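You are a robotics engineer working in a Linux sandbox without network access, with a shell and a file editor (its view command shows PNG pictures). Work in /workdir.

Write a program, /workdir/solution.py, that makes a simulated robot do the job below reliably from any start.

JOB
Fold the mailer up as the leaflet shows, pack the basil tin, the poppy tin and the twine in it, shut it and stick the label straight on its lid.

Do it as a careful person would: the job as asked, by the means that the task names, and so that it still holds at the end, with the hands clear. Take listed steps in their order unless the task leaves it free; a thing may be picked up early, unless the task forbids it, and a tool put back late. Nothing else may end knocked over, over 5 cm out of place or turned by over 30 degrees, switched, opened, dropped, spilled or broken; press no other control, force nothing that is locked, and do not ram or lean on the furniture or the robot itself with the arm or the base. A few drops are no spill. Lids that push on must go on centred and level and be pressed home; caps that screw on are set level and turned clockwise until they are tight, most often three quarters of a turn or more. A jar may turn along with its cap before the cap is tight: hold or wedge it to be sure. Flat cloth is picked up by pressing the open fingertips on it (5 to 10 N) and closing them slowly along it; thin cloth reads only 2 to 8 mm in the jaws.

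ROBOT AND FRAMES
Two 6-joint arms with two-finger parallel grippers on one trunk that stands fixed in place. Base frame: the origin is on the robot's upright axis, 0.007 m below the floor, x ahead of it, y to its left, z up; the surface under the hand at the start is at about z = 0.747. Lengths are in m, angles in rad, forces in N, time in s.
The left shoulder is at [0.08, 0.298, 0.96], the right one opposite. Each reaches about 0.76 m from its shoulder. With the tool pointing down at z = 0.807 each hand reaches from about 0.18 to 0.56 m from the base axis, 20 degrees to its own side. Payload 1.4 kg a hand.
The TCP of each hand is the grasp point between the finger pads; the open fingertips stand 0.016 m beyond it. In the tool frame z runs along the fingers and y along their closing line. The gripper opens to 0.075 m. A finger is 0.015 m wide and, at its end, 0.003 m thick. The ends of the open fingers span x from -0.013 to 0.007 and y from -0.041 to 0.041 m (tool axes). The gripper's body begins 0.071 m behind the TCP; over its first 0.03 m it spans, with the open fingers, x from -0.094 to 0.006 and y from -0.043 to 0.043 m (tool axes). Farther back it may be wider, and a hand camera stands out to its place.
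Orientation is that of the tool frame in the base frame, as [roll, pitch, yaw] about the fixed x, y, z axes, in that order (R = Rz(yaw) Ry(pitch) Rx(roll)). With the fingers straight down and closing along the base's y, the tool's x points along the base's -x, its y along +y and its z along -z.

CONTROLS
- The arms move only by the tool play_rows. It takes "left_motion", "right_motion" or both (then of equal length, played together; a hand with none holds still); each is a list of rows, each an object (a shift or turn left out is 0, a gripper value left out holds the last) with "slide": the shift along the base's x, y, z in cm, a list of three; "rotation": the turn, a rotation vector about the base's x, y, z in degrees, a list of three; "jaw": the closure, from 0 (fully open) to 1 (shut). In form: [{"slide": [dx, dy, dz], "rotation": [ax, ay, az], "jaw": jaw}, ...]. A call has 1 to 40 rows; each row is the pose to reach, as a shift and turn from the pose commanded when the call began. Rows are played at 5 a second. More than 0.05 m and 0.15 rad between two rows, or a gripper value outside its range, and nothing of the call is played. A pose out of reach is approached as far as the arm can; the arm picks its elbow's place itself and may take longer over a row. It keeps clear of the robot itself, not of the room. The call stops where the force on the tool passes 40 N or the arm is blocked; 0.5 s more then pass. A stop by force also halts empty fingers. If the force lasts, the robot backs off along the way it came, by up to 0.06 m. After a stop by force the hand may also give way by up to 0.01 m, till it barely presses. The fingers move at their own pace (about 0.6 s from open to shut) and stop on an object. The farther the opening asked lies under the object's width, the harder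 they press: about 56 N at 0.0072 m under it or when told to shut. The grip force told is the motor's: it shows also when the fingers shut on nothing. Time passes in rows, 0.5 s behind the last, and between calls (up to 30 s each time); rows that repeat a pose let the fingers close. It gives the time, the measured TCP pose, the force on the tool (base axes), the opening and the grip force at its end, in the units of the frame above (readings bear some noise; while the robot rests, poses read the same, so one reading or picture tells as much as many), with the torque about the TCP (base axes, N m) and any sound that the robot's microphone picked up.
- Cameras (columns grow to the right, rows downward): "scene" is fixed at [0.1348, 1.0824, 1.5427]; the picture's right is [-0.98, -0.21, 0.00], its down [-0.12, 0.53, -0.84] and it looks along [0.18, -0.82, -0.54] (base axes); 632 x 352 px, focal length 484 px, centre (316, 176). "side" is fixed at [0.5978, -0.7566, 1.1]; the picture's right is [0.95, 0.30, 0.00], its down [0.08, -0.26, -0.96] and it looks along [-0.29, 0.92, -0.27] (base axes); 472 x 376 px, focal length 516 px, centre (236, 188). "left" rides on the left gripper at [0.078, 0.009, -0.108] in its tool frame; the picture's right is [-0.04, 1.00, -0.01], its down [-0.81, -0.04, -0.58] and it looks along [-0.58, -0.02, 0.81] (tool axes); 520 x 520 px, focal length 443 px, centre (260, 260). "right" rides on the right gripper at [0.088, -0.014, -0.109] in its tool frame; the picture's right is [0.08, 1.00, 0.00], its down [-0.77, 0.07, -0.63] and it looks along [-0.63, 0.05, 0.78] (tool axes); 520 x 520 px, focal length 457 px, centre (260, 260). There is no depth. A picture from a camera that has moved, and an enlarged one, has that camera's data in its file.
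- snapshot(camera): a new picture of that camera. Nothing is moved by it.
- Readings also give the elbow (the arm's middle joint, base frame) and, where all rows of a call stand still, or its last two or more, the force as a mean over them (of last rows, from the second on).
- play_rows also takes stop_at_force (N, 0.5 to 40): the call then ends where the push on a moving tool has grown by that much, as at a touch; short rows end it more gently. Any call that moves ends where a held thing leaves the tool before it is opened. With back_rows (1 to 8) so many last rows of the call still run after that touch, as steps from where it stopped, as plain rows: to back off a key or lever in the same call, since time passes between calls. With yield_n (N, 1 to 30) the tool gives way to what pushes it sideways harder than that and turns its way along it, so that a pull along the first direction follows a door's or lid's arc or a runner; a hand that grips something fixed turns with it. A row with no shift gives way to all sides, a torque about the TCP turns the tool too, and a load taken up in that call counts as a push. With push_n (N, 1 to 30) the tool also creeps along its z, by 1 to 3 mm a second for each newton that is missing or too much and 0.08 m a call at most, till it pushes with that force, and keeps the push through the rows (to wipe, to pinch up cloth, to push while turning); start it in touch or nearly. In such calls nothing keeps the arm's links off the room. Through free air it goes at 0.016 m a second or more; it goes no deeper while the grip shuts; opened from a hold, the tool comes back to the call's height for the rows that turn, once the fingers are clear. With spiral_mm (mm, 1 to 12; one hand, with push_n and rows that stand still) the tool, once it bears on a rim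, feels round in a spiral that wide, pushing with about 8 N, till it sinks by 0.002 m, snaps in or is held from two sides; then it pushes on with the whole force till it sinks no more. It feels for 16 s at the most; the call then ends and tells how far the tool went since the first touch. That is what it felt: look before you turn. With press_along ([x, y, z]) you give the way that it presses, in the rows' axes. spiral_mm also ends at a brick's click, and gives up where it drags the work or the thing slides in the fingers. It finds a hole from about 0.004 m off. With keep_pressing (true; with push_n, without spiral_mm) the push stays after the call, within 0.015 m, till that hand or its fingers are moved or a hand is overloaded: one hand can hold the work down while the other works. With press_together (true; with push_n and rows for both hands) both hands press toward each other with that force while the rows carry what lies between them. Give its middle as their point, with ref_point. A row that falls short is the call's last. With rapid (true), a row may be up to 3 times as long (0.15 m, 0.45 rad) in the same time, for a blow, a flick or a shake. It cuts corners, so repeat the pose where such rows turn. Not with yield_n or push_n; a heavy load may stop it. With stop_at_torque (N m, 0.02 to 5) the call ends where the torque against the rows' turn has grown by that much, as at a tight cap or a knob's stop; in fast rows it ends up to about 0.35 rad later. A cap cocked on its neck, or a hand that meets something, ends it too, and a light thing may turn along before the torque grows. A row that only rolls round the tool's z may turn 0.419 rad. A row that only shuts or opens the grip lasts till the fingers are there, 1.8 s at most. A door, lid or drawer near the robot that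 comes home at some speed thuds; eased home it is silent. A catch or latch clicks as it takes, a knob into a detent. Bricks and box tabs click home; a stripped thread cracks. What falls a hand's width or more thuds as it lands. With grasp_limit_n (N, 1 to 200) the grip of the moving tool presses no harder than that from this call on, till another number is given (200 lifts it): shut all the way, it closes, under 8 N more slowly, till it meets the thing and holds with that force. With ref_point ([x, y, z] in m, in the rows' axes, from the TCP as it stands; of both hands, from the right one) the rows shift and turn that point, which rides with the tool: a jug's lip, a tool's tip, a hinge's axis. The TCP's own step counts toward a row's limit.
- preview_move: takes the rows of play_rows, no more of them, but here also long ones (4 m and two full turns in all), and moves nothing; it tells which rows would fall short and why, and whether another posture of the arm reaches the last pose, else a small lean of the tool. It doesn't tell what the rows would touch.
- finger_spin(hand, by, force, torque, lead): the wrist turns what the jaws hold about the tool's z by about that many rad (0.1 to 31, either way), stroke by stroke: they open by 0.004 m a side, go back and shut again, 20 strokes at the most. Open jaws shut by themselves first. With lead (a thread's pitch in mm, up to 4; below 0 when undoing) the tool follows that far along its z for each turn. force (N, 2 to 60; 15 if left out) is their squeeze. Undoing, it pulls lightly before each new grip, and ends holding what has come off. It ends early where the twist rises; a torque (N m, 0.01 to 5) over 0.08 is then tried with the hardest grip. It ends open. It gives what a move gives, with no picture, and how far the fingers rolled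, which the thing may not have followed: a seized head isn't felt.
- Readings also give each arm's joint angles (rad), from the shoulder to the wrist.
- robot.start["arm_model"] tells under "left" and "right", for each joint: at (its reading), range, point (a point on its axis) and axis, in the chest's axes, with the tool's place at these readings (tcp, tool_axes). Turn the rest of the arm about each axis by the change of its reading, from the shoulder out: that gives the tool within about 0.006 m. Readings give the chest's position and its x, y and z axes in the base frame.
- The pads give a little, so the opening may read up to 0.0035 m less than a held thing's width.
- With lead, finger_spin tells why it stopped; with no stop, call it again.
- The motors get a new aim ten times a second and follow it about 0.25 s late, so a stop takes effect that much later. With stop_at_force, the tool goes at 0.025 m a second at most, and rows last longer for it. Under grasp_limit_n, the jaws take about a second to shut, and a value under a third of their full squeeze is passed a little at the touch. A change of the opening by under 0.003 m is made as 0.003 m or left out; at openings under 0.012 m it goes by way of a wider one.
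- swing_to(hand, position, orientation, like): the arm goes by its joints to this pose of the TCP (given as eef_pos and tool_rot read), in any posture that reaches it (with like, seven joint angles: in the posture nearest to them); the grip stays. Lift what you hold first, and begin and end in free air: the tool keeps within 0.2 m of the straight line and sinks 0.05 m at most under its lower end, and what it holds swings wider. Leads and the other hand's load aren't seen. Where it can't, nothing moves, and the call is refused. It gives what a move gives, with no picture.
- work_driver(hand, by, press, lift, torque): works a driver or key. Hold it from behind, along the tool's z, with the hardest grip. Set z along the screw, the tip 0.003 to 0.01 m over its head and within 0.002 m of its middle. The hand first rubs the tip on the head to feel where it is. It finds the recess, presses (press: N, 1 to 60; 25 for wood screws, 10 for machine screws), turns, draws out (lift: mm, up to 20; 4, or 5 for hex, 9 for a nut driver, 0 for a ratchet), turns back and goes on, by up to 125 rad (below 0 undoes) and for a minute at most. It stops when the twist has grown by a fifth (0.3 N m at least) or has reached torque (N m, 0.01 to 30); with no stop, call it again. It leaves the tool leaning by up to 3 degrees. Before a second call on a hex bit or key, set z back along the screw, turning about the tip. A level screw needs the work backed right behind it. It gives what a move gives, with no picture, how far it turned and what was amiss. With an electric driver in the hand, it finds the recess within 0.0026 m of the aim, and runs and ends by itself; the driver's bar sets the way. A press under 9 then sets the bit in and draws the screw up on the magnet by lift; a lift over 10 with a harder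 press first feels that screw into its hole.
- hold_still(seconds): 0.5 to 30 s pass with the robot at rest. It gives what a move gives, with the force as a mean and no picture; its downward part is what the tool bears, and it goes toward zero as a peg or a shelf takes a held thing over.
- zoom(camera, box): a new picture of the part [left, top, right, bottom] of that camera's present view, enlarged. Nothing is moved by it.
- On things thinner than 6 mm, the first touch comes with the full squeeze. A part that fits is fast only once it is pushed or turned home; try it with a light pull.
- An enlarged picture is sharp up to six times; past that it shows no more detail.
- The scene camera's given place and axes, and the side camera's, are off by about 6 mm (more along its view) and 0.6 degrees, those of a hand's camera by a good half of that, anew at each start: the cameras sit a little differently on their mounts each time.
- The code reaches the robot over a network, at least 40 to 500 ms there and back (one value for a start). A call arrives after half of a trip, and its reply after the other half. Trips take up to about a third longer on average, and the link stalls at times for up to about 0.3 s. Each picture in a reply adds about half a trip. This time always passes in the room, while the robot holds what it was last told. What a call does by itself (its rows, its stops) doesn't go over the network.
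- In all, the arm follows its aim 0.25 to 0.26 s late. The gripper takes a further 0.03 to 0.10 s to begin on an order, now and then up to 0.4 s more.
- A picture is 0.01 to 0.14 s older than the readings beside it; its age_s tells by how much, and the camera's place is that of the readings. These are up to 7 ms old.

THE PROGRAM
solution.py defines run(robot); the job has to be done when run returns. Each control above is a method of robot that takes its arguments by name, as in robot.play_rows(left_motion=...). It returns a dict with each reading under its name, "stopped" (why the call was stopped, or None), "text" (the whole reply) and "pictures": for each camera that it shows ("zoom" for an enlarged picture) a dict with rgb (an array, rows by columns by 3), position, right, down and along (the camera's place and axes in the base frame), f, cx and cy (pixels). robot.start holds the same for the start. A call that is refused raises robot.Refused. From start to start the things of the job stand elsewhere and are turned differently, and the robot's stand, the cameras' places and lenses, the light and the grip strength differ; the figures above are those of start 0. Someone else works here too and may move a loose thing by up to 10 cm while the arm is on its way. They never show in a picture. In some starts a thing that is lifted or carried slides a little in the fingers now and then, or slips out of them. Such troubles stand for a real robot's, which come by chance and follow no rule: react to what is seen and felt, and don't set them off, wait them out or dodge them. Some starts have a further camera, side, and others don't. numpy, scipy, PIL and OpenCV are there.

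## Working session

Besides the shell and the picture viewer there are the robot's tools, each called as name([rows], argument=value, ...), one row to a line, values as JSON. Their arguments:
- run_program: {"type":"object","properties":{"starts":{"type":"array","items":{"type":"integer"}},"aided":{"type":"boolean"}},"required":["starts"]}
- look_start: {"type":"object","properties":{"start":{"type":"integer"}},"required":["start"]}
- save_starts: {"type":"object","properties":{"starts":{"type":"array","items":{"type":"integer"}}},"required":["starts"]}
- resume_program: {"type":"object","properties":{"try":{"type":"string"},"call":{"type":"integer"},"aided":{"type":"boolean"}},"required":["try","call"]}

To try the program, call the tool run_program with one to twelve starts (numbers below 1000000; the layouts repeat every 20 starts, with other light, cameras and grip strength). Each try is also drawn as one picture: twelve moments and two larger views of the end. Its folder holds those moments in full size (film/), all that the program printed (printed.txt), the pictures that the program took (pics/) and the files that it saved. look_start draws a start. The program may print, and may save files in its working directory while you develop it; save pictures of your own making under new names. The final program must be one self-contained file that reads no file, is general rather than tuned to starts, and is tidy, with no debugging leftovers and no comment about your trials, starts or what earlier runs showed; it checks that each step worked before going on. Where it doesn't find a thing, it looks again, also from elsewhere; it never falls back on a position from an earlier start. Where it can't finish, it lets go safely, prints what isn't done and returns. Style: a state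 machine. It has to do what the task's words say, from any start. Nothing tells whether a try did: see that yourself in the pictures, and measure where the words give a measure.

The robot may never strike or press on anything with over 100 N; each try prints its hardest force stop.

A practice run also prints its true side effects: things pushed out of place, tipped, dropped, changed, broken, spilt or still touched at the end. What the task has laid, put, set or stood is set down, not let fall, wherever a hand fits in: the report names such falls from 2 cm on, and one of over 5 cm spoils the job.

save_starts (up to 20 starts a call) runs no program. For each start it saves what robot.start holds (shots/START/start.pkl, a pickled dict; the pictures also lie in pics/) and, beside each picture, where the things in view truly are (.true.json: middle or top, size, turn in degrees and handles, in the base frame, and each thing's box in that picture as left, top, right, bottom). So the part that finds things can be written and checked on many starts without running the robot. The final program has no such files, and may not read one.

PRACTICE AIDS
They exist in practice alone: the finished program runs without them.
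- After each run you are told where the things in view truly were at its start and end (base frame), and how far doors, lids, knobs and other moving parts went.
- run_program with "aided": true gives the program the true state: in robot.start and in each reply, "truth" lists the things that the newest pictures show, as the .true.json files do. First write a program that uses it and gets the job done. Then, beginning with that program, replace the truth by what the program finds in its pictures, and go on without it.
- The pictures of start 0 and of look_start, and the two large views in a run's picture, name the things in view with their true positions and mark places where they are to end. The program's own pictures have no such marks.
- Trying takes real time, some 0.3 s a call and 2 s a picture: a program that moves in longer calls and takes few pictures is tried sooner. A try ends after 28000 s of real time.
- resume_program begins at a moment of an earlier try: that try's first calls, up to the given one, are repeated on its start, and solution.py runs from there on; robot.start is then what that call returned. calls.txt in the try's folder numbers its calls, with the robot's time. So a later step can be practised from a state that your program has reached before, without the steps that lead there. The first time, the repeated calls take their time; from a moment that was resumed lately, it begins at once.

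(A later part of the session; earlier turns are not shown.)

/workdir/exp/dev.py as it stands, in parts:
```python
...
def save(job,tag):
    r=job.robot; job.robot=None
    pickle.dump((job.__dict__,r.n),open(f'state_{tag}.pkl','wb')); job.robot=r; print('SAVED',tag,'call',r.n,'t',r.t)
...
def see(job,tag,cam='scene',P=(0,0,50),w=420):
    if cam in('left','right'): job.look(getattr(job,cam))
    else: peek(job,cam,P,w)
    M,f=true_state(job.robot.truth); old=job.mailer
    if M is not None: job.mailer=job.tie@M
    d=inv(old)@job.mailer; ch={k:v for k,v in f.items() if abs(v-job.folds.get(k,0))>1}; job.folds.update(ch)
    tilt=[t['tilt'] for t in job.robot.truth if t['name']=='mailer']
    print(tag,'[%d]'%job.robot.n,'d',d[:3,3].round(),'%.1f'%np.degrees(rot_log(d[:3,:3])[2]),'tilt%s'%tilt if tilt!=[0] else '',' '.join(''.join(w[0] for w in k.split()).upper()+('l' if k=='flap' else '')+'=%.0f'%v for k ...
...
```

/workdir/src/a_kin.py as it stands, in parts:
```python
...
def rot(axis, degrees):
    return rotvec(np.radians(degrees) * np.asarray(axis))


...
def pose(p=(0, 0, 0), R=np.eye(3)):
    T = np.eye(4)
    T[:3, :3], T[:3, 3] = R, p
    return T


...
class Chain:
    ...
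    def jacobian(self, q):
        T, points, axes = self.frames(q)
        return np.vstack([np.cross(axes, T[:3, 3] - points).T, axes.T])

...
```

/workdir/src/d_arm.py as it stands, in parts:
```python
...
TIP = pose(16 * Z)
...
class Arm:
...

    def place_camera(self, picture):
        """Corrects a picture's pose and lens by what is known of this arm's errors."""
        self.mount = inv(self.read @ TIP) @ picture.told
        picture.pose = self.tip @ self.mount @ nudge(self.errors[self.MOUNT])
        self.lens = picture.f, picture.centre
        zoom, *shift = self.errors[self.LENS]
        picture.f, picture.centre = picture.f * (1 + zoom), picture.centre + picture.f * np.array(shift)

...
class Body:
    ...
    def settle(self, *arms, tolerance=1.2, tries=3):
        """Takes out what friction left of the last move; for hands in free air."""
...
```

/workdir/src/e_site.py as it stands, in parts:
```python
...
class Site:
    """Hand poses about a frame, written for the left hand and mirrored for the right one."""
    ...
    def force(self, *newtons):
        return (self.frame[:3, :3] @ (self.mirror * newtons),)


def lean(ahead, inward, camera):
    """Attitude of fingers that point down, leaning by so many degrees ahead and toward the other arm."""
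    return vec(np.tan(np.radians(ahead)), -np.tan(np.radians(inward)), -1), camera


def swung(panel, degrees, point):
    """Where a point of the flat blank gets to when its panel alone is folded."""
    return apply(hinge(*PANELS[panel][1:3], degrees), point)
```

```bash
cd /workdir && cat exp/dev.py exp/e7.py exp/e8.py mk dry last
```

```text
import pickle, os, time
np.set_printoptions(precision=1,suppress=True,linewidth=200)
class Spy:
    """development wrapper: counts calls, keeps truth, saves states"""
    def __init__(s,robot): s.r=robot; s.start=robot.start; s.Refused=robot.Refused; s.n=0; s.truth=None; s.t=0
    def __getattr__(s,name):
        def f(**k):
            r=getattr(s.r,name)(**k); s.n+=1; s.t=r.get('time',s.t)
            if r.get('truth'): s.truth=r['truth']
            if name=='play_rows':
                extra=[l for l in r['text'].split('\n') if not l.startswith(('time','left_','right_','chest','left joints','right joints'))]
                if extra: print('  [%d]'%s.n,extra)
            return r
        return f
def save(job,tag):
    r=job.robot; job.robot=None
    pickle.dump((job.__dict__,r.n),open(f'state_{tag}.pkl','wb')); job.robot=r; print('SAVED',tag,'call',r.n,'t',r.t)
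def restore(robot,path):
    d,n=pickle.load(open(path,'rb')); job=Job.__new__(Job); job.__dict__.update(d); job.robot=robot; robot.n=n; return job
import sys
for _c in (Arm,Chain,Picture)+((Mailer,) if 'Mailer' in globals() else ()):
    _c.__module__='__main__'; setattr(sys.modules['__main__'],_c.__name__,_c)
def truth(job,tag=''):
    T=job.robot.truth or []; o=''
    for t in T:
        if t['name']=='mailer': o+=f"M{np.array(t['centre'])*1000} {t['yaw']+90:.0f} tilt {t['tilt']} | "
    o+=' '.join(sorted(''.join(w[0] for w in t['name'].split()[1:]).upper()+'=%.0f'%t['now'] for t in T if 'now' in t))
    print(tag,'[%d]'%job.robot.n,o)
def shot(job,tag='',box=(130,230,130),cam=None):
    M=job.mailer if isinstance(job.mailer,np.ndarray) else job.mailer.pose
    if cam is not None: job.look(cam)
    else: job.overview(apply(M,[(x*box[0],y*box[1],z*box[2]) for x in(-1,1) for y in(-1,1) for z in(0,1)]))
    truth(job,tag)
def peek(job,cam,P,w):
    if not hasattr(job,'_pk'): job._pk={}
    if cam not in job._pk: job._pk[cam]=Picture(job.robot.snapshot(camera=cam)['pictures'][cam])
    M=job.mailer if isinstance(job.mailer,np.ndarray) else job.mailer.pose
    p=job._pk[cam]; P=apply(M,P); u=p.project(P); h=w*p.f/np.linalg.norm(P-p.pose[:3,3])/2
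    job.robot.zoom(camera=cam,box=[int(v) for v in (*np.clip(u-h,0,p.size-10),*np.clip(u+h,10,p.size))])
def reflat(job):
    p=job.overview(apply(job.mailer,1.1*BLANK_RIM[0])); o=card_outline(p); v=np.zeros(3)
    lv=lambda v: job.mailer@pose((v[0],v[1],0),rotvec(v[2]*Z))
    for reach in (30,15,8,4):
        P,uv,n=match_blank(p,o,inv(lv(v))@p.pose,reach)
        v,_=gauss_newton(lambda v:np.sum((p.project(apply(lv(v),P))-uv)*n,1)/(reach/4),v,vec(20,20,.2),2,0.5)
    job.mailer=lv(v)
def angle(job,name):
    for t in job.robot.truth or []:
        if t['name']=='mailer '+name: return t['now']
    return None
tn=lambda a:np.tan(np.radians(a))
TN={'front wall':'front','back wall':'back','lid':'lid','tuck flap':'flap'}
for _s in('left','right'): TN.update({_s+' front ear':_s+' front ear',_s+' back ear':_s+' back ear',_s+' outer wall':_s+' outer',_s+' wall top':_s+' top',_s+' inner wall':_s+' inner',_s+' lid wing':_s+' wing'})
CEN={'floor':(0,0,0),'front':(-81.3,0,0),'back':(81.7,0,0),'lid':(161.5,0,0)}
for _n,_s in(('left',1),('right',-1)):
    for _k,_v in{'front ear':(-80.2,123.5),'back ear':(80.1,123.5),'inner':(0,192.2),'outer':(0,131),'top':(0,161.9),'wing':(162.2,112.1)}.items(): CEN[f'{_n} {_k}']=(_v[0],_s*_v[1],0)
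def true_state(T):
    folds={TN[t['name'][7:]]:t['now'] for t in T if t['name'][7:] in TN}; C={TN[t['name'][7:]]:t['centre'] for t in T if t['name'][7:] in TN}
    m=[t for t in T if t['name']=='mailer']
    if not m: return None,folds
    C['floor']=m[0]['centre']; P=panel_poses(folds)
    def known(n): return n=='floor' or (n in folds and known(PANELS[n][0]))
    N=[n for n in C if known(n) and n in CEN]
    A=np.array([apply(P[n],CEN[n]) for n in N]); B=1000*np.array([C[n] for n in N]); yaw=np.radians(m[0]['yaw']+90)
    if len(N)>2:
        a=(A-A.mean(0))[:,:2]@[1,1j]; b=(B-B.mean(0))[:,:2]@[1,1j]; yaw=np.clip(np.angle((b*a.conj()).sum()),yaw-.009,yaw+.009)
    R=rotvec(yaw*Z); return pose(B.mean(0)-R@A.mean(0),R),folds
def tie(job):
    job.overview(); job.tie=job.mailer@inv(true_state(job.robot.truth)[0]); job.folds={}
def see(job,tag,cam='scene',P=(0,0,50),w=420):
    if cam in('left','right'): job.look(getattr(job,cam))
    else: peek(job,cam,P,w)
    M,f=true_state(job.robot.truth); old=job.mailer
    if M is not None: job.mailer=job.tie@M
    d=inv(old)@job.mailer; ch={k:v for k,v in f.items() if abs(v-job.folds.get(k,0))>1}; job.folds.update(ch)
    tilt=[t['tilt'] for t in job.robot.truth if t['name']=='mailer']
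    print(tag,'[%d]'%job.robot.n,'d',d[:3,3].round(),'%.1f'%np.degrees(rot_log(d[:3,:3])[2]),'tilt%s'%tilt if tilt!=[0] else '',' '.join(''.join(w[0] for w in k.split()).upper()+('l' if k=='flap' else '')+'=%.0f'%v for k,v in ch.items()),'|',*[f"{a.side[0]}{(inv(job.mailer)@a.tip)[:3,3].round().astype(int)}F{(job.mailer[:3,:3].T@a.force).round().astype(int)}" for a in job.arms if (inv(job.mailer)@a.tip)[2,3]<215])
def balls(arm,q,gap):
    T,P,_=arm.chain.frames(q); E=arm.base_error(arm.errors); h=hand_shape(gap)
    fore=apply(E,np.linspace(P[3],P[2],7))
    return np.r_[apply(arm.tip_at(q,0,arm.errors),h[:,:3]),fore],np.r_[h[:,3],42,[36]*6]
class Dry:
    """kinematic stand-in for the robot"""
    def __init__(s,job): s.job=job; s.n=0; s.t=0; s.truth=None
    def play(s,aims,**k):
        job=s.job; worst=dict(joint=9,hands=999,slab=999,table=999)
        for step in zip(*aims.values()):
            for arm,(q,gap) in zip(aims,step):
                arm.q=q; arm.gap_aim=arm.gap=gap; arm.slack=0*q; worst['joint']=min(worst['joint'],arm.chain.margin(q))
            (a,ra),(b,rb)=[balls(arm,arm.q,arm.gap) for arm in job.arms]
            worst['hands']=min(worst['hands'],(np.linalg.norm(a[:,None]-b,axis=2)-ra[:,None]-rb).min())
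            p,r=np.r_[a,b],np.r_[ra,rb]
            worst['slab']=min(worst['slab'],(np.maximum(p[:,0]-160,p[:,2]-845)-r).min()); worst['table']=min(worst['table'],(p[:,2]-r)[r>0].min()-job.mailer[2,3])
            s.t+=.2
        s.t+=.7; s.n+=1; print('   move',s.n,'t%.0f'%s.t,[a.side[0] for a in aims],{k:round(float(v),2 if k=='joint' else 0) for k,v in worst.items() if v<dict(joint=.15,hands=30,slab=15,table=12)[k]})
def dry(job):
    global see,save
    job.robot=Dry(job); job.play=job.robot.play
    for a in job.arms: a.lead=lambda q,w,p:q
    see=lambda job,tag,*a,**k: print(tag); save=lambda *a:None
    return job
DRY=False
def run(robot):
    job=restore(Spy(robot),STATE)
    if not hasattr(job,'tie'): tie(job)
    steps(job)
STATE='/workdir/runs/021_start11/state_cal.pkl'
def sites(job): return [Site(job.mailer@pose(1.0*Z),a) for a in job.arms]
def steps(job):
    R,L=job.arms; r,l=sites(job); mv=job.move; S=lambda t: see(job,t,'side',(50,-30,60),380)
    hold=lean(0,30,Y); ear='left back ear'
    pry=lambda p,t: l(p,lean(0,t,-X),30,Y)
    mv({R:[r((-8,40,120),hold,75),r((-8,40,20),hold,75)],L:[pry((76,158,120),12),pry((76,158,20),12)]},150)
    mv({R:[r((-8,40,1.5),hold,75),-16*Z],L:[pry((76,157,-1.5),12),-2*Z]},30)
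    mv({L:[pry((76,151.3,-1.5),12)+l.force(0,-5,-2)],R:[r.force(0,-3,-16)]},20)
    mv({L:[pry(swung(ear,a,(76,151.3,-1)),12-0.8*a)+l.force(*rot(X,a)@(-5*Y)) for a in (14,28,42)]},25); S('pried')
    mv({L:[0*Z,pry(swung(ear,42,(76,165,-1)),-10)],R:[-16*Z]*2},40); S('off')
    hook=lean(0,50,-X)
    mv({L:[l((92,165,15),hook)]},120); mv({L:[l((92,155,1),hook),l((92,110,0),hook),l((92,103,-0.5),hook)+l.force(0,-2,-1)]},30); S('hooked')
    for A in ((15,30),(45,60,75,85)):
        mv({L:[l(swung('back',a,(92,102,0))+7*np.sin(np.radians(a))*X,hook)+l.force(0,-2,0) for a in A]},30); S(A)
    mv({L:[l(swung('back',50,(95,105,-8)),hook)+(0*Z,),l((105,130,8),hook)]},50); S('off'); r,l=sites(job)
    low=lean(15,35,Y)
    mv({R:[0*Z,r((-10,40,25),hold,75),r((-60,-20,25),low),r((-90,-85,12),low)]},100); mv({R:[r((-90,-85,4),low),-15*Z]},30)
    mv({L:[l((103,130,4),hook),l((103,88,4),hook)]},40); S('under')
    for A in ((40,60,80),(100,115,130)):
        mv({L:[l(swung('back',a,(96,88,-8)),hook) for a in A],R:[r.force(3,0,-15)]*3},40); S(A)
    mv({R:[0*Z,r((-95,-75,12),low),r((-90,190,15),low)]},100); S('holder off')
    mv({L:[l(swung('back',a,(96,88,-5)),hook) for a in (150,165)]},40); S(165)
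    mv({L:[l(swung('back',a,(96,88,-8)),hook) for a in (140,110,80,60)]+[l((95,180,40),hook)]},60); S('free'); save(job,'back')
def run(robot):
    job=Job(Spy(robot)); job.find_mailer(); tie(job); L,R=job.arms; mv=job.move
    goal=pose((350,0,job.mailer[2,3])); hold=lean(0,15,vec(-1,1,0))
    at=lambda M,a,z: Site(M,a)((10,125,z),hold)
    mv({a:[at(job.mailer,a,120),at(job.mailer,a,25)] for a in job.arms},200); mv({a:[at(job.mailer,a,0),-3*Z] for a in job.arms},40); see(job,'press')
    mv({a:[at(goal,a,0)+(2.5*unit((at(goal,a,0)[0]-a.goal)[:3,3])-3*Z,)] for a in job.arms},40); see(job,'dragged')
    mv({a:[0*Z,at(goal,a,40)] for a in job.arms},60); mv({a:[job.rest_pose(a)] for a in job.arms},200)
    print(R.lag*1000); R.lost=True; job.regain(R); print(R.lag*1000)
    job.find_mailer(); print(job.mailer); job.calibrate(); tie(job); save(job,'cal')
#!/bin/bash
cd /workdir; cat src/*.py exp/dev.py exp/$1.py > solution.py; python3 -m py_compile solution.py; date
#!/bin/bash
# dry eN [x y yaw]: kinematic check of an experiment
cd /workdir; ./mk $1; python3 - <<P
import sys; sys.argv=['x']
exec(open('solution.py').read())
class N: pass
job=dry(restore(N(),STATE)); job.folds=getattr(job,'folds',{}); DRY=True
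if "$2": job.mailer=pose((${2:-0},${3:-0},job.mailer[2,3]),rot(Z,${4:-0}))
steps(job)
P
#!/bin/bash
# last COLS WIDTH [pattern] [run]: montage of a run's pictures
cd /workdir; R=${4:-$(ls -d runs/* | tail -1)}; date; echo $R
python3 tools/mont.py v/a.png $1 $2 $(ls $R/pics/*.png | grep -v /000_ | grep -E "${3:-zoom}")
```

View /workdir/v/leaflet.png

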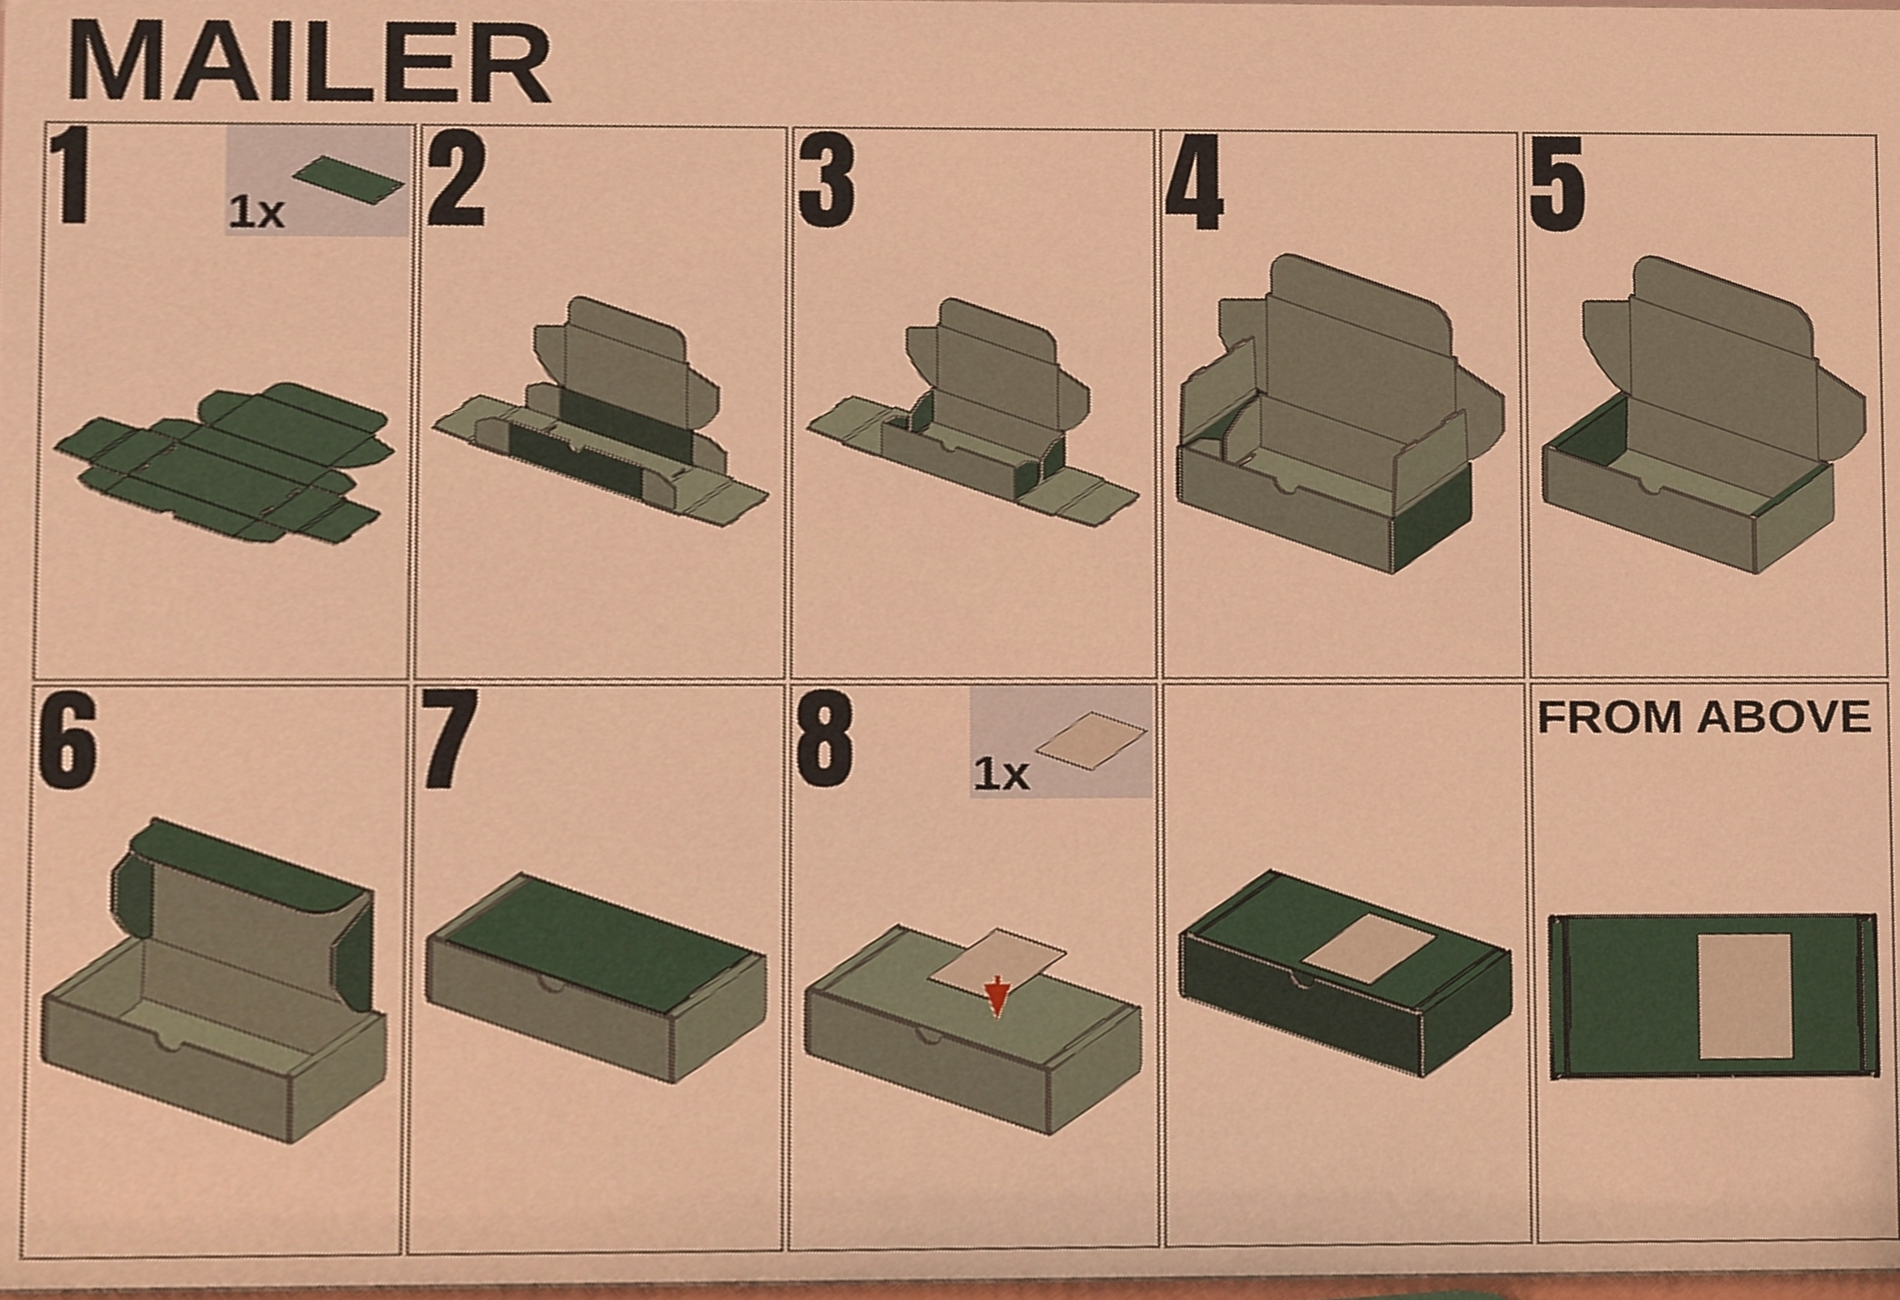

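View /workdir/v/blank.png

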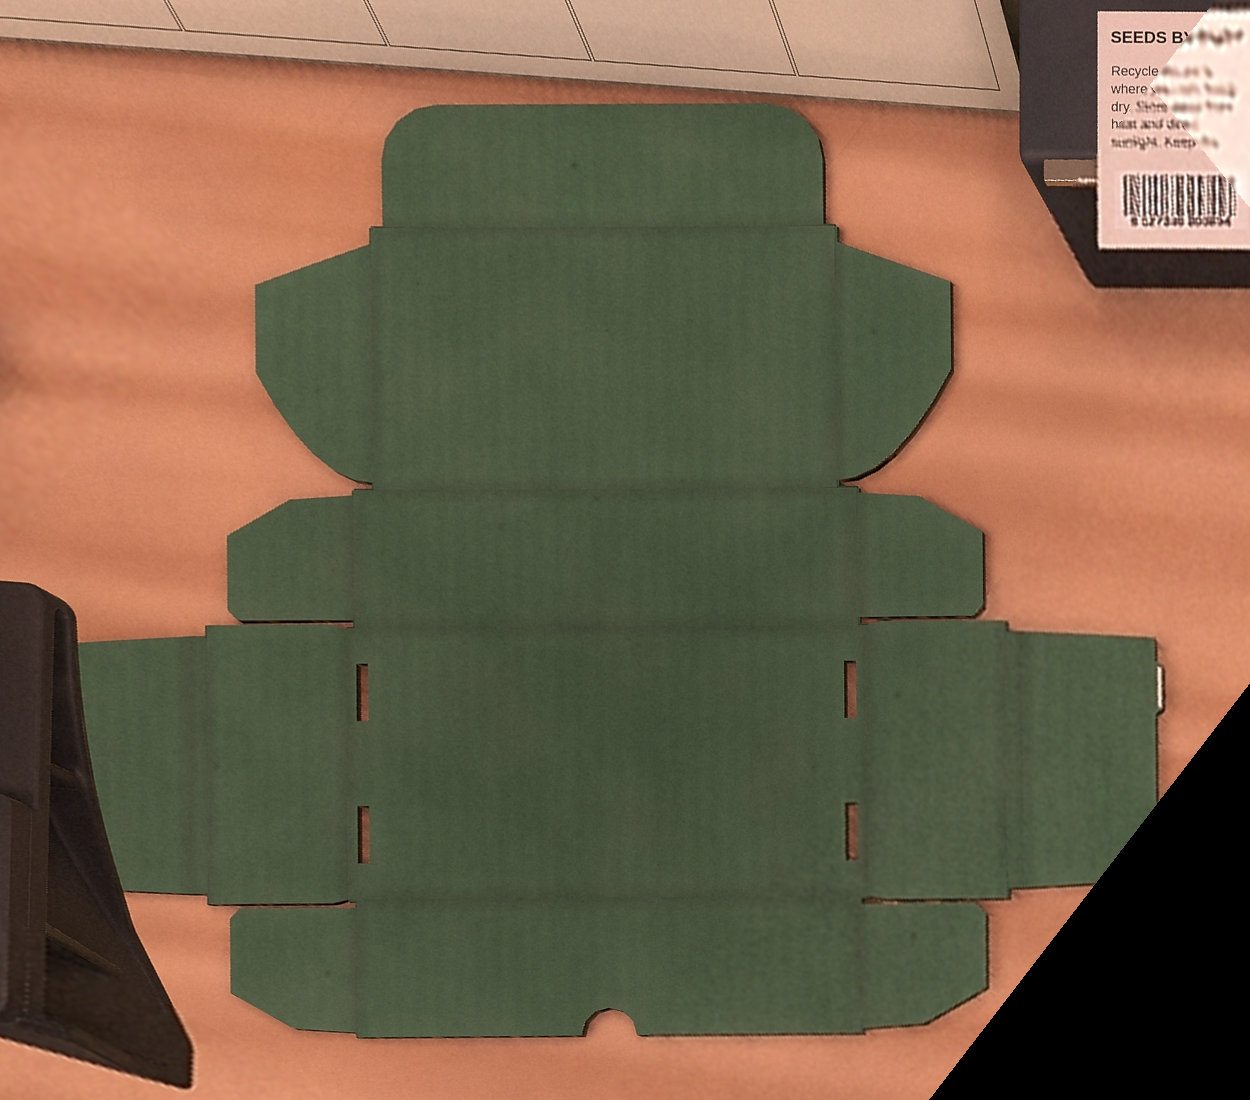

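View /workdir/v/a.png

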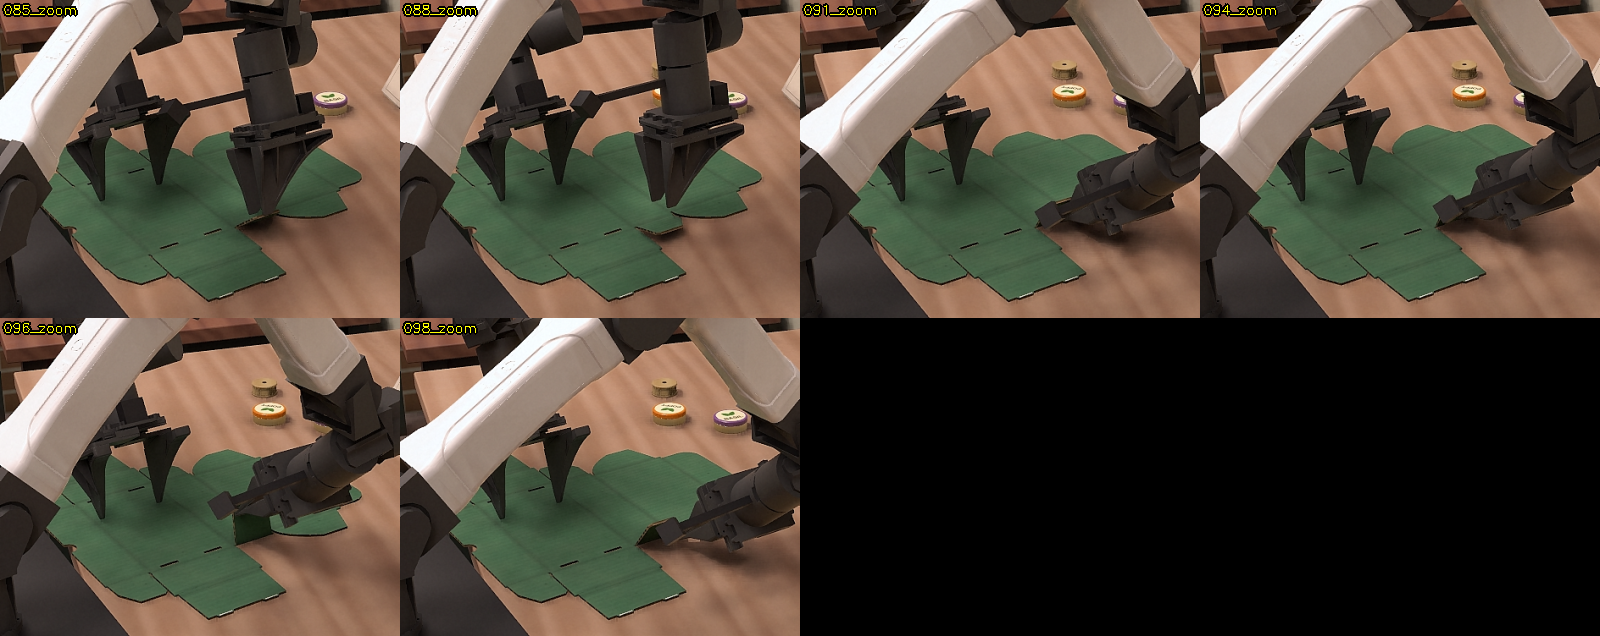

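```bash
cd /workdir && cat > exp/e9.py <<'E'
STATE='/workdir/runs/021_start11/state_cal.pkl'
def sites(job): return [Site(job.mailer@pose(1.0*Z),a) for a in job.arms]
def steps(job):
    R,L=job.arms; r,l=sites(job); mv=job.move; S=lambda t: see(job,t,'side',(50,-30,60),380)
    hold=lean(0,30,Y); wing='left wing'
    pry=lambda p,t: l(p,lean(0,t,-X),30,Y)
    mv({R:[r((130,50,120),hold,75),r((130,50,20),hold,75)],L:[pry((168,146,120),12),pry((168,146,20),12)]},150)
    mv({R:[r((130,50,1.5),hold,75),-14*Z],L:[pry((168,145,-1.5),12),-2*Z]},30)
    mv({L:[pry((168,139.3,-1.5),12)+l.force(0,-5,-2)],R:[r.force(0,-3,-14)]},20)
    mv({L:[pry(swung(wing,a,(168,139.3,-1)),12-0.6*a)+l.force(*rot(X,a)@(-5*Y)) for a in (14,28,42)]},25); S('pried')
    mv({L:[0*Z,pry(swung(wing,42,(168,153,-1)),-5)],R:[-14*Z,0*Z]},40); S('off'); r,l=sites(job)
    hook=lean(0,58,-X)
    mv({L:[l((165,160,30),hook)]*2+[l((165,160,15),hook)],R:[r((130,50,25),hold,75),r((-8,0,25),hold,75),r((-8,0,10),hold,75)]},120)
    mv({R:[r((-8,0,1.5),hold,75),-22*Z],L:[l((165,148,0),hook),l((160,105,-0.5),hook)]},30); S('at root')
    mv({L:[l((160,92,-0.5),hook)+l.force(0,-2,0),l((160,75,1),hook)]},20); S('hooked')
    mv({L:[l(swung('back',10,(145,75,-3)),hook)+(0*Z,),l(swung('back',25,(128,75,-6)),hook)]},30); S(25)
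    for A in ((45,60),(75,90)):
        mv({L:[l(swung('back',a,(120,75,-8)),hook) for a in A]},30); S(A)
    save(job,'b90')
E
./dry e9
```

```text
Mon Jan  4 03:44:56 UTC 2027Traceback (most recent call last):
  File "<stdin>", line 6, in <module>
  File "<string>", line 847, in steps
  File "<string>", line 593, in move
Trouble: the right arm can't reach [ 526. -130.  868.] None
```

```bash
cd /workdir && sed -i 's/lean(0,t,-X),30,Y/lean(12,t,-X),30,Y/; s/(168,146,120)/(168,146,100)/' exp/e9.py && ./dry e9
```

```text
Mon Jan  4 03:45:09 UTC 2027
   move 1 t5 ['l', 'r'] {'joint': 0.1}
   move 2 t8 ['l', 'r'] {}
   move 3 t10 ['r', 'l'] {}
   move 4 t13 ['r'] {}
pried
   move 5 t15 ['r', 'l'] {}
off
   move 6 t20 ['r', 'l'] {}
   move 7 t24 ['l', 'r'] {'table': 11.0}
at root
   move 8 t27 ['r'] {'table': 11.0}
hooked
   move 9 t29 ['r'] {}
25
   move 10 t31 ['r'] {}
(45, 60)
   move 11 t33 ['r'] {}
(75, 90)
```

resume_program(try="021_start11", call=60, aided=true)

```text
start 11: the program ran to its end; ended at 169 s after 19 calls; force stops 0; side effects: post mailer is still touched; post mailer right dust is still touched; picture: runs/023_start11/film.png
truly, at the start (base frame, m): mailer middle [0.361, -0.058, 0.743], turned -74.0 degrees; basil tin middle [0.692, 0.145, 0.751], turned -6.0 degrees; mailer inside top [0.365, -0.057, 0.744], turned -74.0 degrees; poppy tin middle [0.63, 0.215, 0.751], turned 133.0 degrees; twine middle [0.678, 0.315, 0.751], turned 63.0 degrees; label middle [0.569, -0.436, 0.816], turned -69.0 degrees; mailer right outer wall middle [0.398, -0.184, 0.743], turned to -0.0 degrees (shut 90.0, open 0.0); mailer right front ear middle [0.319, -0.2, 0.743], turned to -0.0 degrees (shut 90.0, open 0.0); mailer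 right wall top middle [0.406, -0.214, 0.743], turned to 0.0 degrees (shut 90.0, open 0.0); mailer right inner wall middle [0.415, -0.243, 0.743], turned to 0.0 degrees (shut 90.0, open 0.0); mailer front wall middle [0.283, -0.081, 0.743], turned to -0.0 degrees (shut 90.0, open 0.0); mailer right back ear middle [0.472, -0.154, 0.743], turned to 0.0 degrees (shut 90.0, open 0.0); mailer back wall middle [0.439, -0.035, 0.743], turned to -0.0 degrees (shut 90.0, open 0.0); mailer right lid wing middle [0.548, -0.12, 0.743], turned to 0.0 degrees (shut 90.0, open 0.0); mailer lid middle [0.516, -0.013, 0.743], turned to -0.0 degrees (shut 90.0, open 0.0); mailer left front ear middle [0.249, 0.037, 0.743], turned to -0.0 degrees (shut 90.0, open 0.0)
truly, at the end (base frame, m): mailer middle [0.343, -0.001, 0.743], turned -86.0 degrees; basil tin middle [0.692, 0.145, 0.751], turned -6.0 degrees; mailer inside top [0.347, 0.0, 0.744], turned -86.0 degrees; poppy tin middle [0.63, 0.215, 0.751], turned 133.0 degrees; twine middle [0.678, 0.315, 0.751], turned 63.0 degrees; label middle [0.569, -0.436, 0.816], turned -69.0 degrees; mailer right lid wing middle [0.45, -0.101, 0.842], turned to 38.9 degrees (shut 90.0, open 0.0); mailer right back ear middle [0.42, -0.119, 0.765], turned to 0.0 degrees (shut 90.0, open 0.0); mailer back wall middle [0.412, 0.004, 0.766], turned to 57.4 degrees (shut 90.0, open 0.0); mailer front wall middle [0.262, -0.007, 0.743], turned to 0.0 degrees (shut 90.0, open 0.0); mailer right outer wall middle [0.353, -0.131, 0.743], turned to 0.0 degrees (shut 90.0, open 0.0); mailer lid middle [0.453, 0.007, 0.835], turned to 2.8 degrees (shut 90.0, open 0.0); mailer right wall top middle [0.355, -0.162, 0.743], turned to 0.1 degrees (shut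 90.0, open 0.0); mailer left outer wall middle [0.334, 0.13, 0.743], turned to 0.0 degrees (shut 90.0, open 0.0); mailer left back ear middle [0.402, 0.127, 0.765], turned to 0.0 degrees (shut 90.0, open 0.0); mailer right inner wall middle [0.357, -0.192, 0.743], turned to -0.0 degrees (shut 90.0, open 0.0)
truly, parts that move: mailer right outer wall turns from 90 (shut) to 0 (open) degrees: -0 at the start, -0 to -0 on the way, 0 at the end; mailer right front ear turns from 90 (shut) to 0 (open) degrees: -0 at the start, -0 to -0 on the way, 0 at the end; mailer right wall top turns from 90 (shut) to 0 (open) degrees: 0 at the start, 0 to 0.1 on the way, 0.1 at the end; mailer right inner wall turns from 90 (shut) to 0 (open) degrees: 0 at the start, 0 to 0 on the way, -0 at the end; mailer front wall turns from 90 (shut) to 0 (open) degrees: -0 at the start, -0 to -0 on the way, 0 at the end; mailer right back ear turns from 90 (shut) to 0 (open) degrees: 0 at the start, 0 to 0 on the way, 0 at the end; mailer back wall turns from 90 (shut) to 0 (open) degrees: -0 at the start, -0 to 57.4 on the way, 57.4 at the end; mailer right lid wing turns from 90 (shut) to 0 (open) degrees: 0 at the start, 0 to 49.3 on the way, 38.9 at the end
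pried [66] d [ 0. -0.  0.] -0.1  RW=20 | l[128  49   4]F[ 0  3 22] r[ 166 -119   14]F[ -5 -10   1]
off [68] d [-0.  0. -0.] -0.0  RW=5 | l[130  50   7]F[-2  2 12] r[ 167 -123   37]F[ 6  3 -1]
at root [71] d [0. 1. 0.] 0.5  RW=16 | l[-15   7  -2]F[ 1  0 27] r[ 164 -128    1]F[ 6 -8 -2]
hooked [73] d [ 0.  0. -0.] 0.2  RW=48 B=1 | l[-15   7  -2]F[ 1  1 28] r[161 -95   2]F[ 3 -9  0]
25 [75] d [-0.  0. -0.] 0.0  RW=49 B=10 L=4 | l[-15   7  -2]F[ 0  2 28] r[141 -95  16]F[ 8 -4 -4]
(45, 60) [77] d [0. 0. 0.] -0.0  RW=44 B=30 | l[-15   7  -2]F[ 0  1 30] r[114 -99  36]F[ 7 -5 -5]
(75, 90) [79] d [-0. -0. -0.] -0.1  RW=39 B=57 | l[-15   7  -2]F[-1  3 28] r[ 91 -99  57]F[10 -7 -1]
SAVED b90 call 79 t 168.5
```

```bash
cd /workdir && ./last 4 400
```

```text
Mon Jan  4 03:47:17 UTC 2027
runs/023_start11
```

View /workdir/v/a.png

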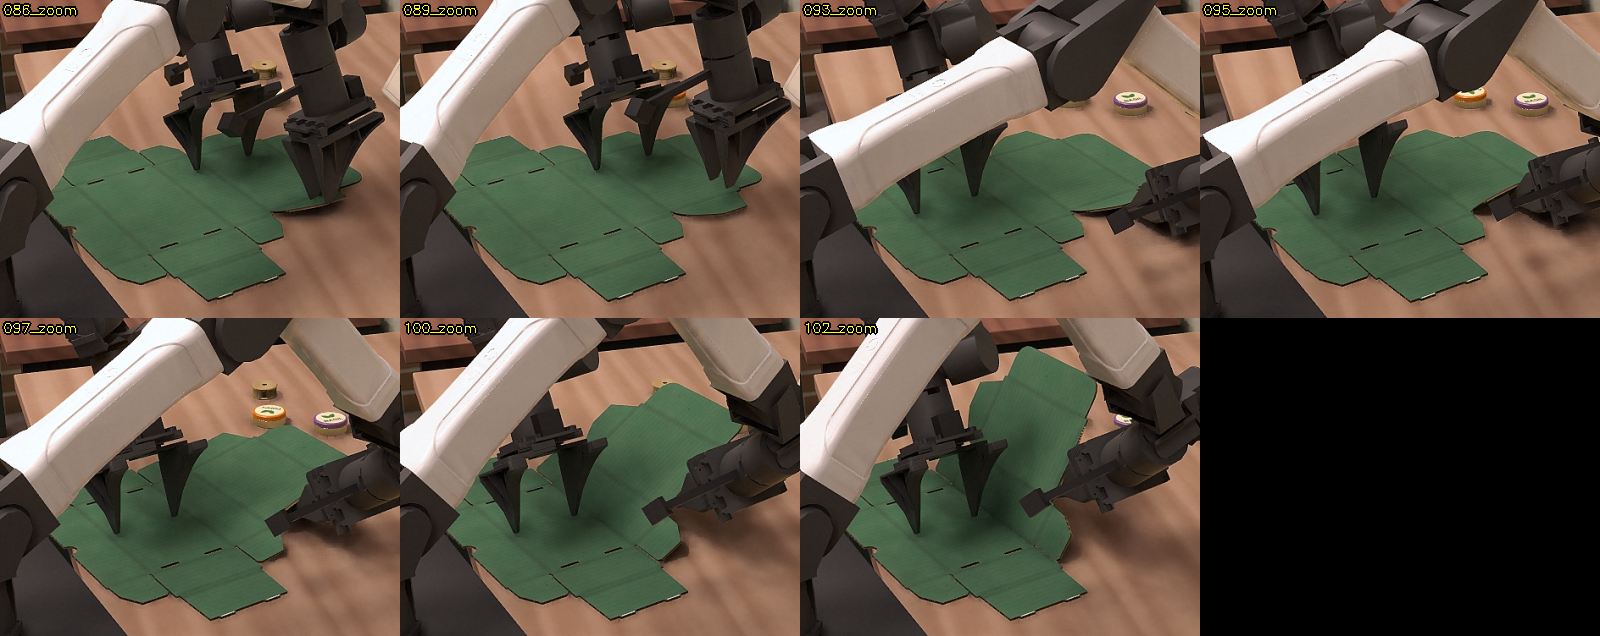

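```bash
cd /workdir && python3 - <<'E'
s=open('src/d_arm.py').read()
s=s.replace('''    def place_camera(self''','''    def give(self):
        """Matrix of how far (mm) the fingertips yield to a newton."""
        J = self.chain.jacobian(self.q)
        J = J[:3] + np.cross(J[3:].T, TIP[2, 3] * J[3:, 5]).T
        return J / self.STIFFNESS @ J.T / 1000

    def short(self):
        """What is left (mm) of the way to the goal."""
        return (self.goal - self.tip)[:3, 3]

    def place_camera(self''')
open('src/d_arm.py','w').write(s)
E
cat > exp/e10.py <<'E'
STATE='/workdir/runs/023_start11/state_b90.pkl'
def sites(job): return [Site(job.mailer@pose(1.0*Z),a) for a in job.arms]
def steps(job):
    R,L=job.arms; r,l=sites(job); mv=job.move; S=lambda t: see(job,t,'side',(20,-30,60),400)
    print(L.give())
    hook=lean(0,55,-X)
    mv({L:[l(swung('back',a,(122,97,-8)),hook) for a in (50,35,20)]+[l((122,100,3),hook)]},40); S('down')
    mv({L:[l((116,76,3),hook)]},30); job.settle(L); S('under')
    f=2
    for a in (45,65,85,105,120,135,150,165,175):
        if a==120:
            mv({R:[0*Z,r((-20,30,15),lean(0,35,Y),75),r((-20,200,20),lean(0,35,Y),75)]},100); S('holder off')
        n=job.mailer[:3,:3]@rot(-Y,a)@Z; u=job.mailer[:3,:3]@rot(-Y,a)@X
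        mv({L:[l(swung('back',a,(117,76,-7)),hook)+(f*n-(0.6*f*u if 100<a<150 else 0),)]},30)
        d=L.short()@n/(n@L.give()@n); print('f %.1f + %.1f'%(f,d)); f=min(12,f+d+0.4); S(a); r,l=sites(job)
    mv({L:[l(swung('back',a,(117,76,-7)),hook)+(0*Z,) for a in (160,140,110,80,60)]+[l((110,180,40),hook)]},50); S('free'); save(job,'back')
E
./dry e10 | grep -v '{}' | head -30; tail -3 runs/023_start11/calls.txt
```

```text
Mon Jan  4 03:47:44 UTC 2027
[[ 5.5 -0.8  0.8]
 [-0.8  2.8  1.7]
 [ 0.8  1.7  4.7]]
down
under
f 2.0 + -0.0
45
f 2.4 + -0.0
65
f 2.8 + -0.0
85
f 3.2 + -0.0
105
holder off
f 3.6 + -0.0
120
f 4.0 + -0.0
135
f 4.4 + -0.0
150
f 4.8 + -0.0
165
f 5.2 + -0.0
175
free
77 166.2 s zoom
78 168.5 s play_rows
79 169.0 s zoom
```

resume_program(try="023_start11", call=79, aided=true)

```text
start 11: the program crashed; ended at 203 s after 20 calls; force stops 0; side effects: post mailer right dust is still touched; picture: runs/024_start11/film.png
truly, at the start (base frame, m): mailer middle [0.361, -0.058, 0.743], turned -74.0 degrees; basil tin middle [0.692, 0.145, 0.751], turned -6.0 degrees; mailer inside top [0.365, -0.057, 0.744], turned -74.0 degrees; poppy tin middle [0.63, 0.215, 0.751], turned 133.0 degrees; twine middle [0.678, 0.315, 0.751], turned 63.0 degrees; label middle [0.569, -0.436, 0.816], turned -69.0 degrees; mailer right outer wall middle [0.398, -0.184, 0.743], turned to -0.0 degrees (shut 90.0, open 0.0); mailer right front ear middle [0.319, -0.2, 0.743], turned to -0.0 degrees (shut 90.0, open 0.0); mailer right wall top middle [0.406, -0.214, 0.743], turned to 0.0 degrees (shut 90.0, open 0.0); mailer right inner wall middle [0.415, -0.243, 0.743], turned to 0.0 degrees (shut 90.0, open 0.0); mailer front wall middle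 [0.283, -0.081, 0.743], turned to -0.0 degrees (shut 90.0, open 0.0); mailer right back ear middle [0.472, -0.154, 0.743], turned to 0.0 degrees (shut 90.0, open 0.0); mailer back wall middle [0.439, -0.035, 0.743], turned to -0.0 degrees (shut 90.0, open 0.0); mailer right lid wing middle [0.548, -0.12, 0.743], turned to 0.0 degrees (shut 90.0, open 0.0); mailer lid middle [0.516, -0.013, 0.743], turned to -0.0 degrees (shut 90.0, open 0.0); mailer left front ear middle [0.249, 0.037, 0.743], turned to -0.0 degrees (shut 90.0, open 0.0)
truly, at the end (base frame, m): mailer middle [0.278, 0.132, 0.743], turned -134.0 degrees; basil tin middle [0.692, 0.145, 0.751], turned -6.0 degrees; mailer inside top [0.281, 0.129, 0.744], turned -134.0 degrees; poppy tin middle [0.63, 0.215, 0.751], turned 133.0 degrees; twine middle [0.678, 0.315, 0.751], turned 63.0 degrees; label middle [0.569, -0.436, 0.816], turned -69.0 degrees; mailer right lid wing middle [0.292, -0.035, 0.824], turned to 28.4 degrees (shut 90.0, open 0.0); mailer left outer wall middle [0.37, 0.226, 0.743], turned to 0.3 degrees (shut 90.0, open 0.0); mailer right back ear middle [0.245, -0.008, 0.761], turned to 0.0 degrees (shut 90.0, open 0.0); mailer left front ear middle [0.307, 0.276, 0.743], turned to 0.2 degrees (shut 90.0, open 0.0); mailer front wall middle [0.22, 0.189, 0.743], turned to 0.0 degrees (shut 90.0, open 0.0); mailer left wall top middle [0.391, 0.248, 0.743], turned to 0.0 degrees (shut 90.0, open 0.0); mailer lid middle [0.373, 0.04, 0.816], turned to 0.4 degrees (shut 90.0, open 0.0); mailer left back ear middle [0.417, 0.169, 0.761], turned to 0.0 degrees (shut 90.0, open 0.0); mailer left inner wall middle [0.412, 0.27, 0.743], turned to -0.0 degrees (shut 90.0, open 0.0); mailer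 back wall middle [0.332, 0.08, 0.762], turned to 43.0 degrees (shut 90.0, open 0.0)
truly, parts that move: mailer right outer wall turns from 90 (shut) to 0 (open) degrees: -0 at the start, -0 to -0 on the way, 0 at the end; mailer right front ear turns from 90 (shut) to 0 (open) degrees: -0 at the start, -0 to -0 on the way, 0 at the end; mailer right wall top turns from 90 (shut) to 0 (open) degrees: 0 at the start, 0 to 0.1 on the way, 0.1 at the end; mailer right inner wall turns from 90 (shut) to 0 (open) degrees: 0 at the start, 0 to 0 on the way, -0 at the end; mailer front wall turns from 90 (shut) to 0 (open) degrees: -0 at the start, -0 to -0 on the way, 0 at the end; mailer right back ear turns from 90 (shut) to 0 (open) degrees: 0 at the start, 0 to 0 on the way, 0 at the end; mailer back wall turns from 90 (shut) to 0 (open) degrees: -0 at the start, -0 to 87.6 on the way, 43 at the end; mailer right lid wing turns from 90 (shut) to 0 (open) degrees: 0 at the start, 0 to 55.5 on the way, 28.4 at the end
[[ 5.5 -0.8  0.8]
 [-0.8  2.8  1.7]
 [ 0.8  1.7  4.7]]
down [81] d [-0.  0. -0.] 0.0  RW=26 B=25 L=1 | l[-14   7  -2]F[ 1  0 27] r[ 122 -101    1]F[-7  1  3]
under [86] d [0. 0. 0.] 0.1  RW=56 B=20 L=-0 | l[-14   7  -2]F[ 0  1 29] r[116 -77   2]F[-5 -5  3]
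f 2.0 + 1.3
45 [88] d [-0.  0. -0.] 0.0  RW=52 B=47 L=-6 | l[-14   7  -2]F[ 0  0 29] r[ 97 -81  26]F[ 6 -2 -7]
f 3.7 + 1.3
65 [90] d [-0. -0. -0.] -0.0  RW=44 B=63 L=-0 | l[-14   7  -2]F[ 1  1 28] r[ 85 -83  38]F[ 6 -1 -7]
f 5.4 + -0.4
85 [92] d [ 0. -0.  0.] 0.1  RW=29 B=87 L=-4 | l[-14   7  -2]F[ 0  0 29] r[ 63 -84  45]F[ 9 -2 -6]
f 5.4 + 1.9
105 [94] d [-0. -0. -0.] -0.1   | l[-14   7  -2]F[-1  2 29] r[ 62 -85  44]F[11  2 -2]
holder off [96] d [-38.  51.  -0.] -27.1  L=0 B=45 | l[-51 143  22]F[ 3  0 -2] r[122 -92  41]F[ 2  0 -2]
f 7.7 + -7.7
120 [98] d [-16.  12.   0.] -8.7  RW=27 B=42 | l[-55 124  22]F[ 2  1 -1] r[129 -99  27]F[ 3  1 -2]
  [99] ["right hand out of reach, approached as far as the arm can: row 19 (row 19: the arm would meet the robot's body; short by 0.005 m and 0.035 rad)"]
Traceback (most recent call last):
  File "solution.py", line 850, in run
    steps(job)
    ~~~~~^^^^^
  File "solution.py", line 864, in steps
    mv({L:[l(swung('back',a,(117,76,-7)),hook)+(f*n-(0.6*f*u if 100<a<150 else 0),)]},30)
    ~~^^^^^^^^^^^^^^^^^^^^^^^^^^^^^^^^^^^^^^^^^^^^^^^^^^^^^^^^^^^^^^^^^^^^^^^^^^^^^^^^^^^
  File "solution.py", line 611, in move
    self.play(aims, **options)
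    ~~~~~~~~~^^^^^^^^^^^^^^^^^
  File "solution.py", line 575, in play
    raise Trouble(f"a move ended early: {reply['stopped'] or 'out of reach'}")
<run_path>.Trouble: a move ended early: out of reach
```

```bash
cd /workdir && ./last 5 330
```

```text
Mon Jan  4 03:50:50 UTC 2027
runs/024_start11
```

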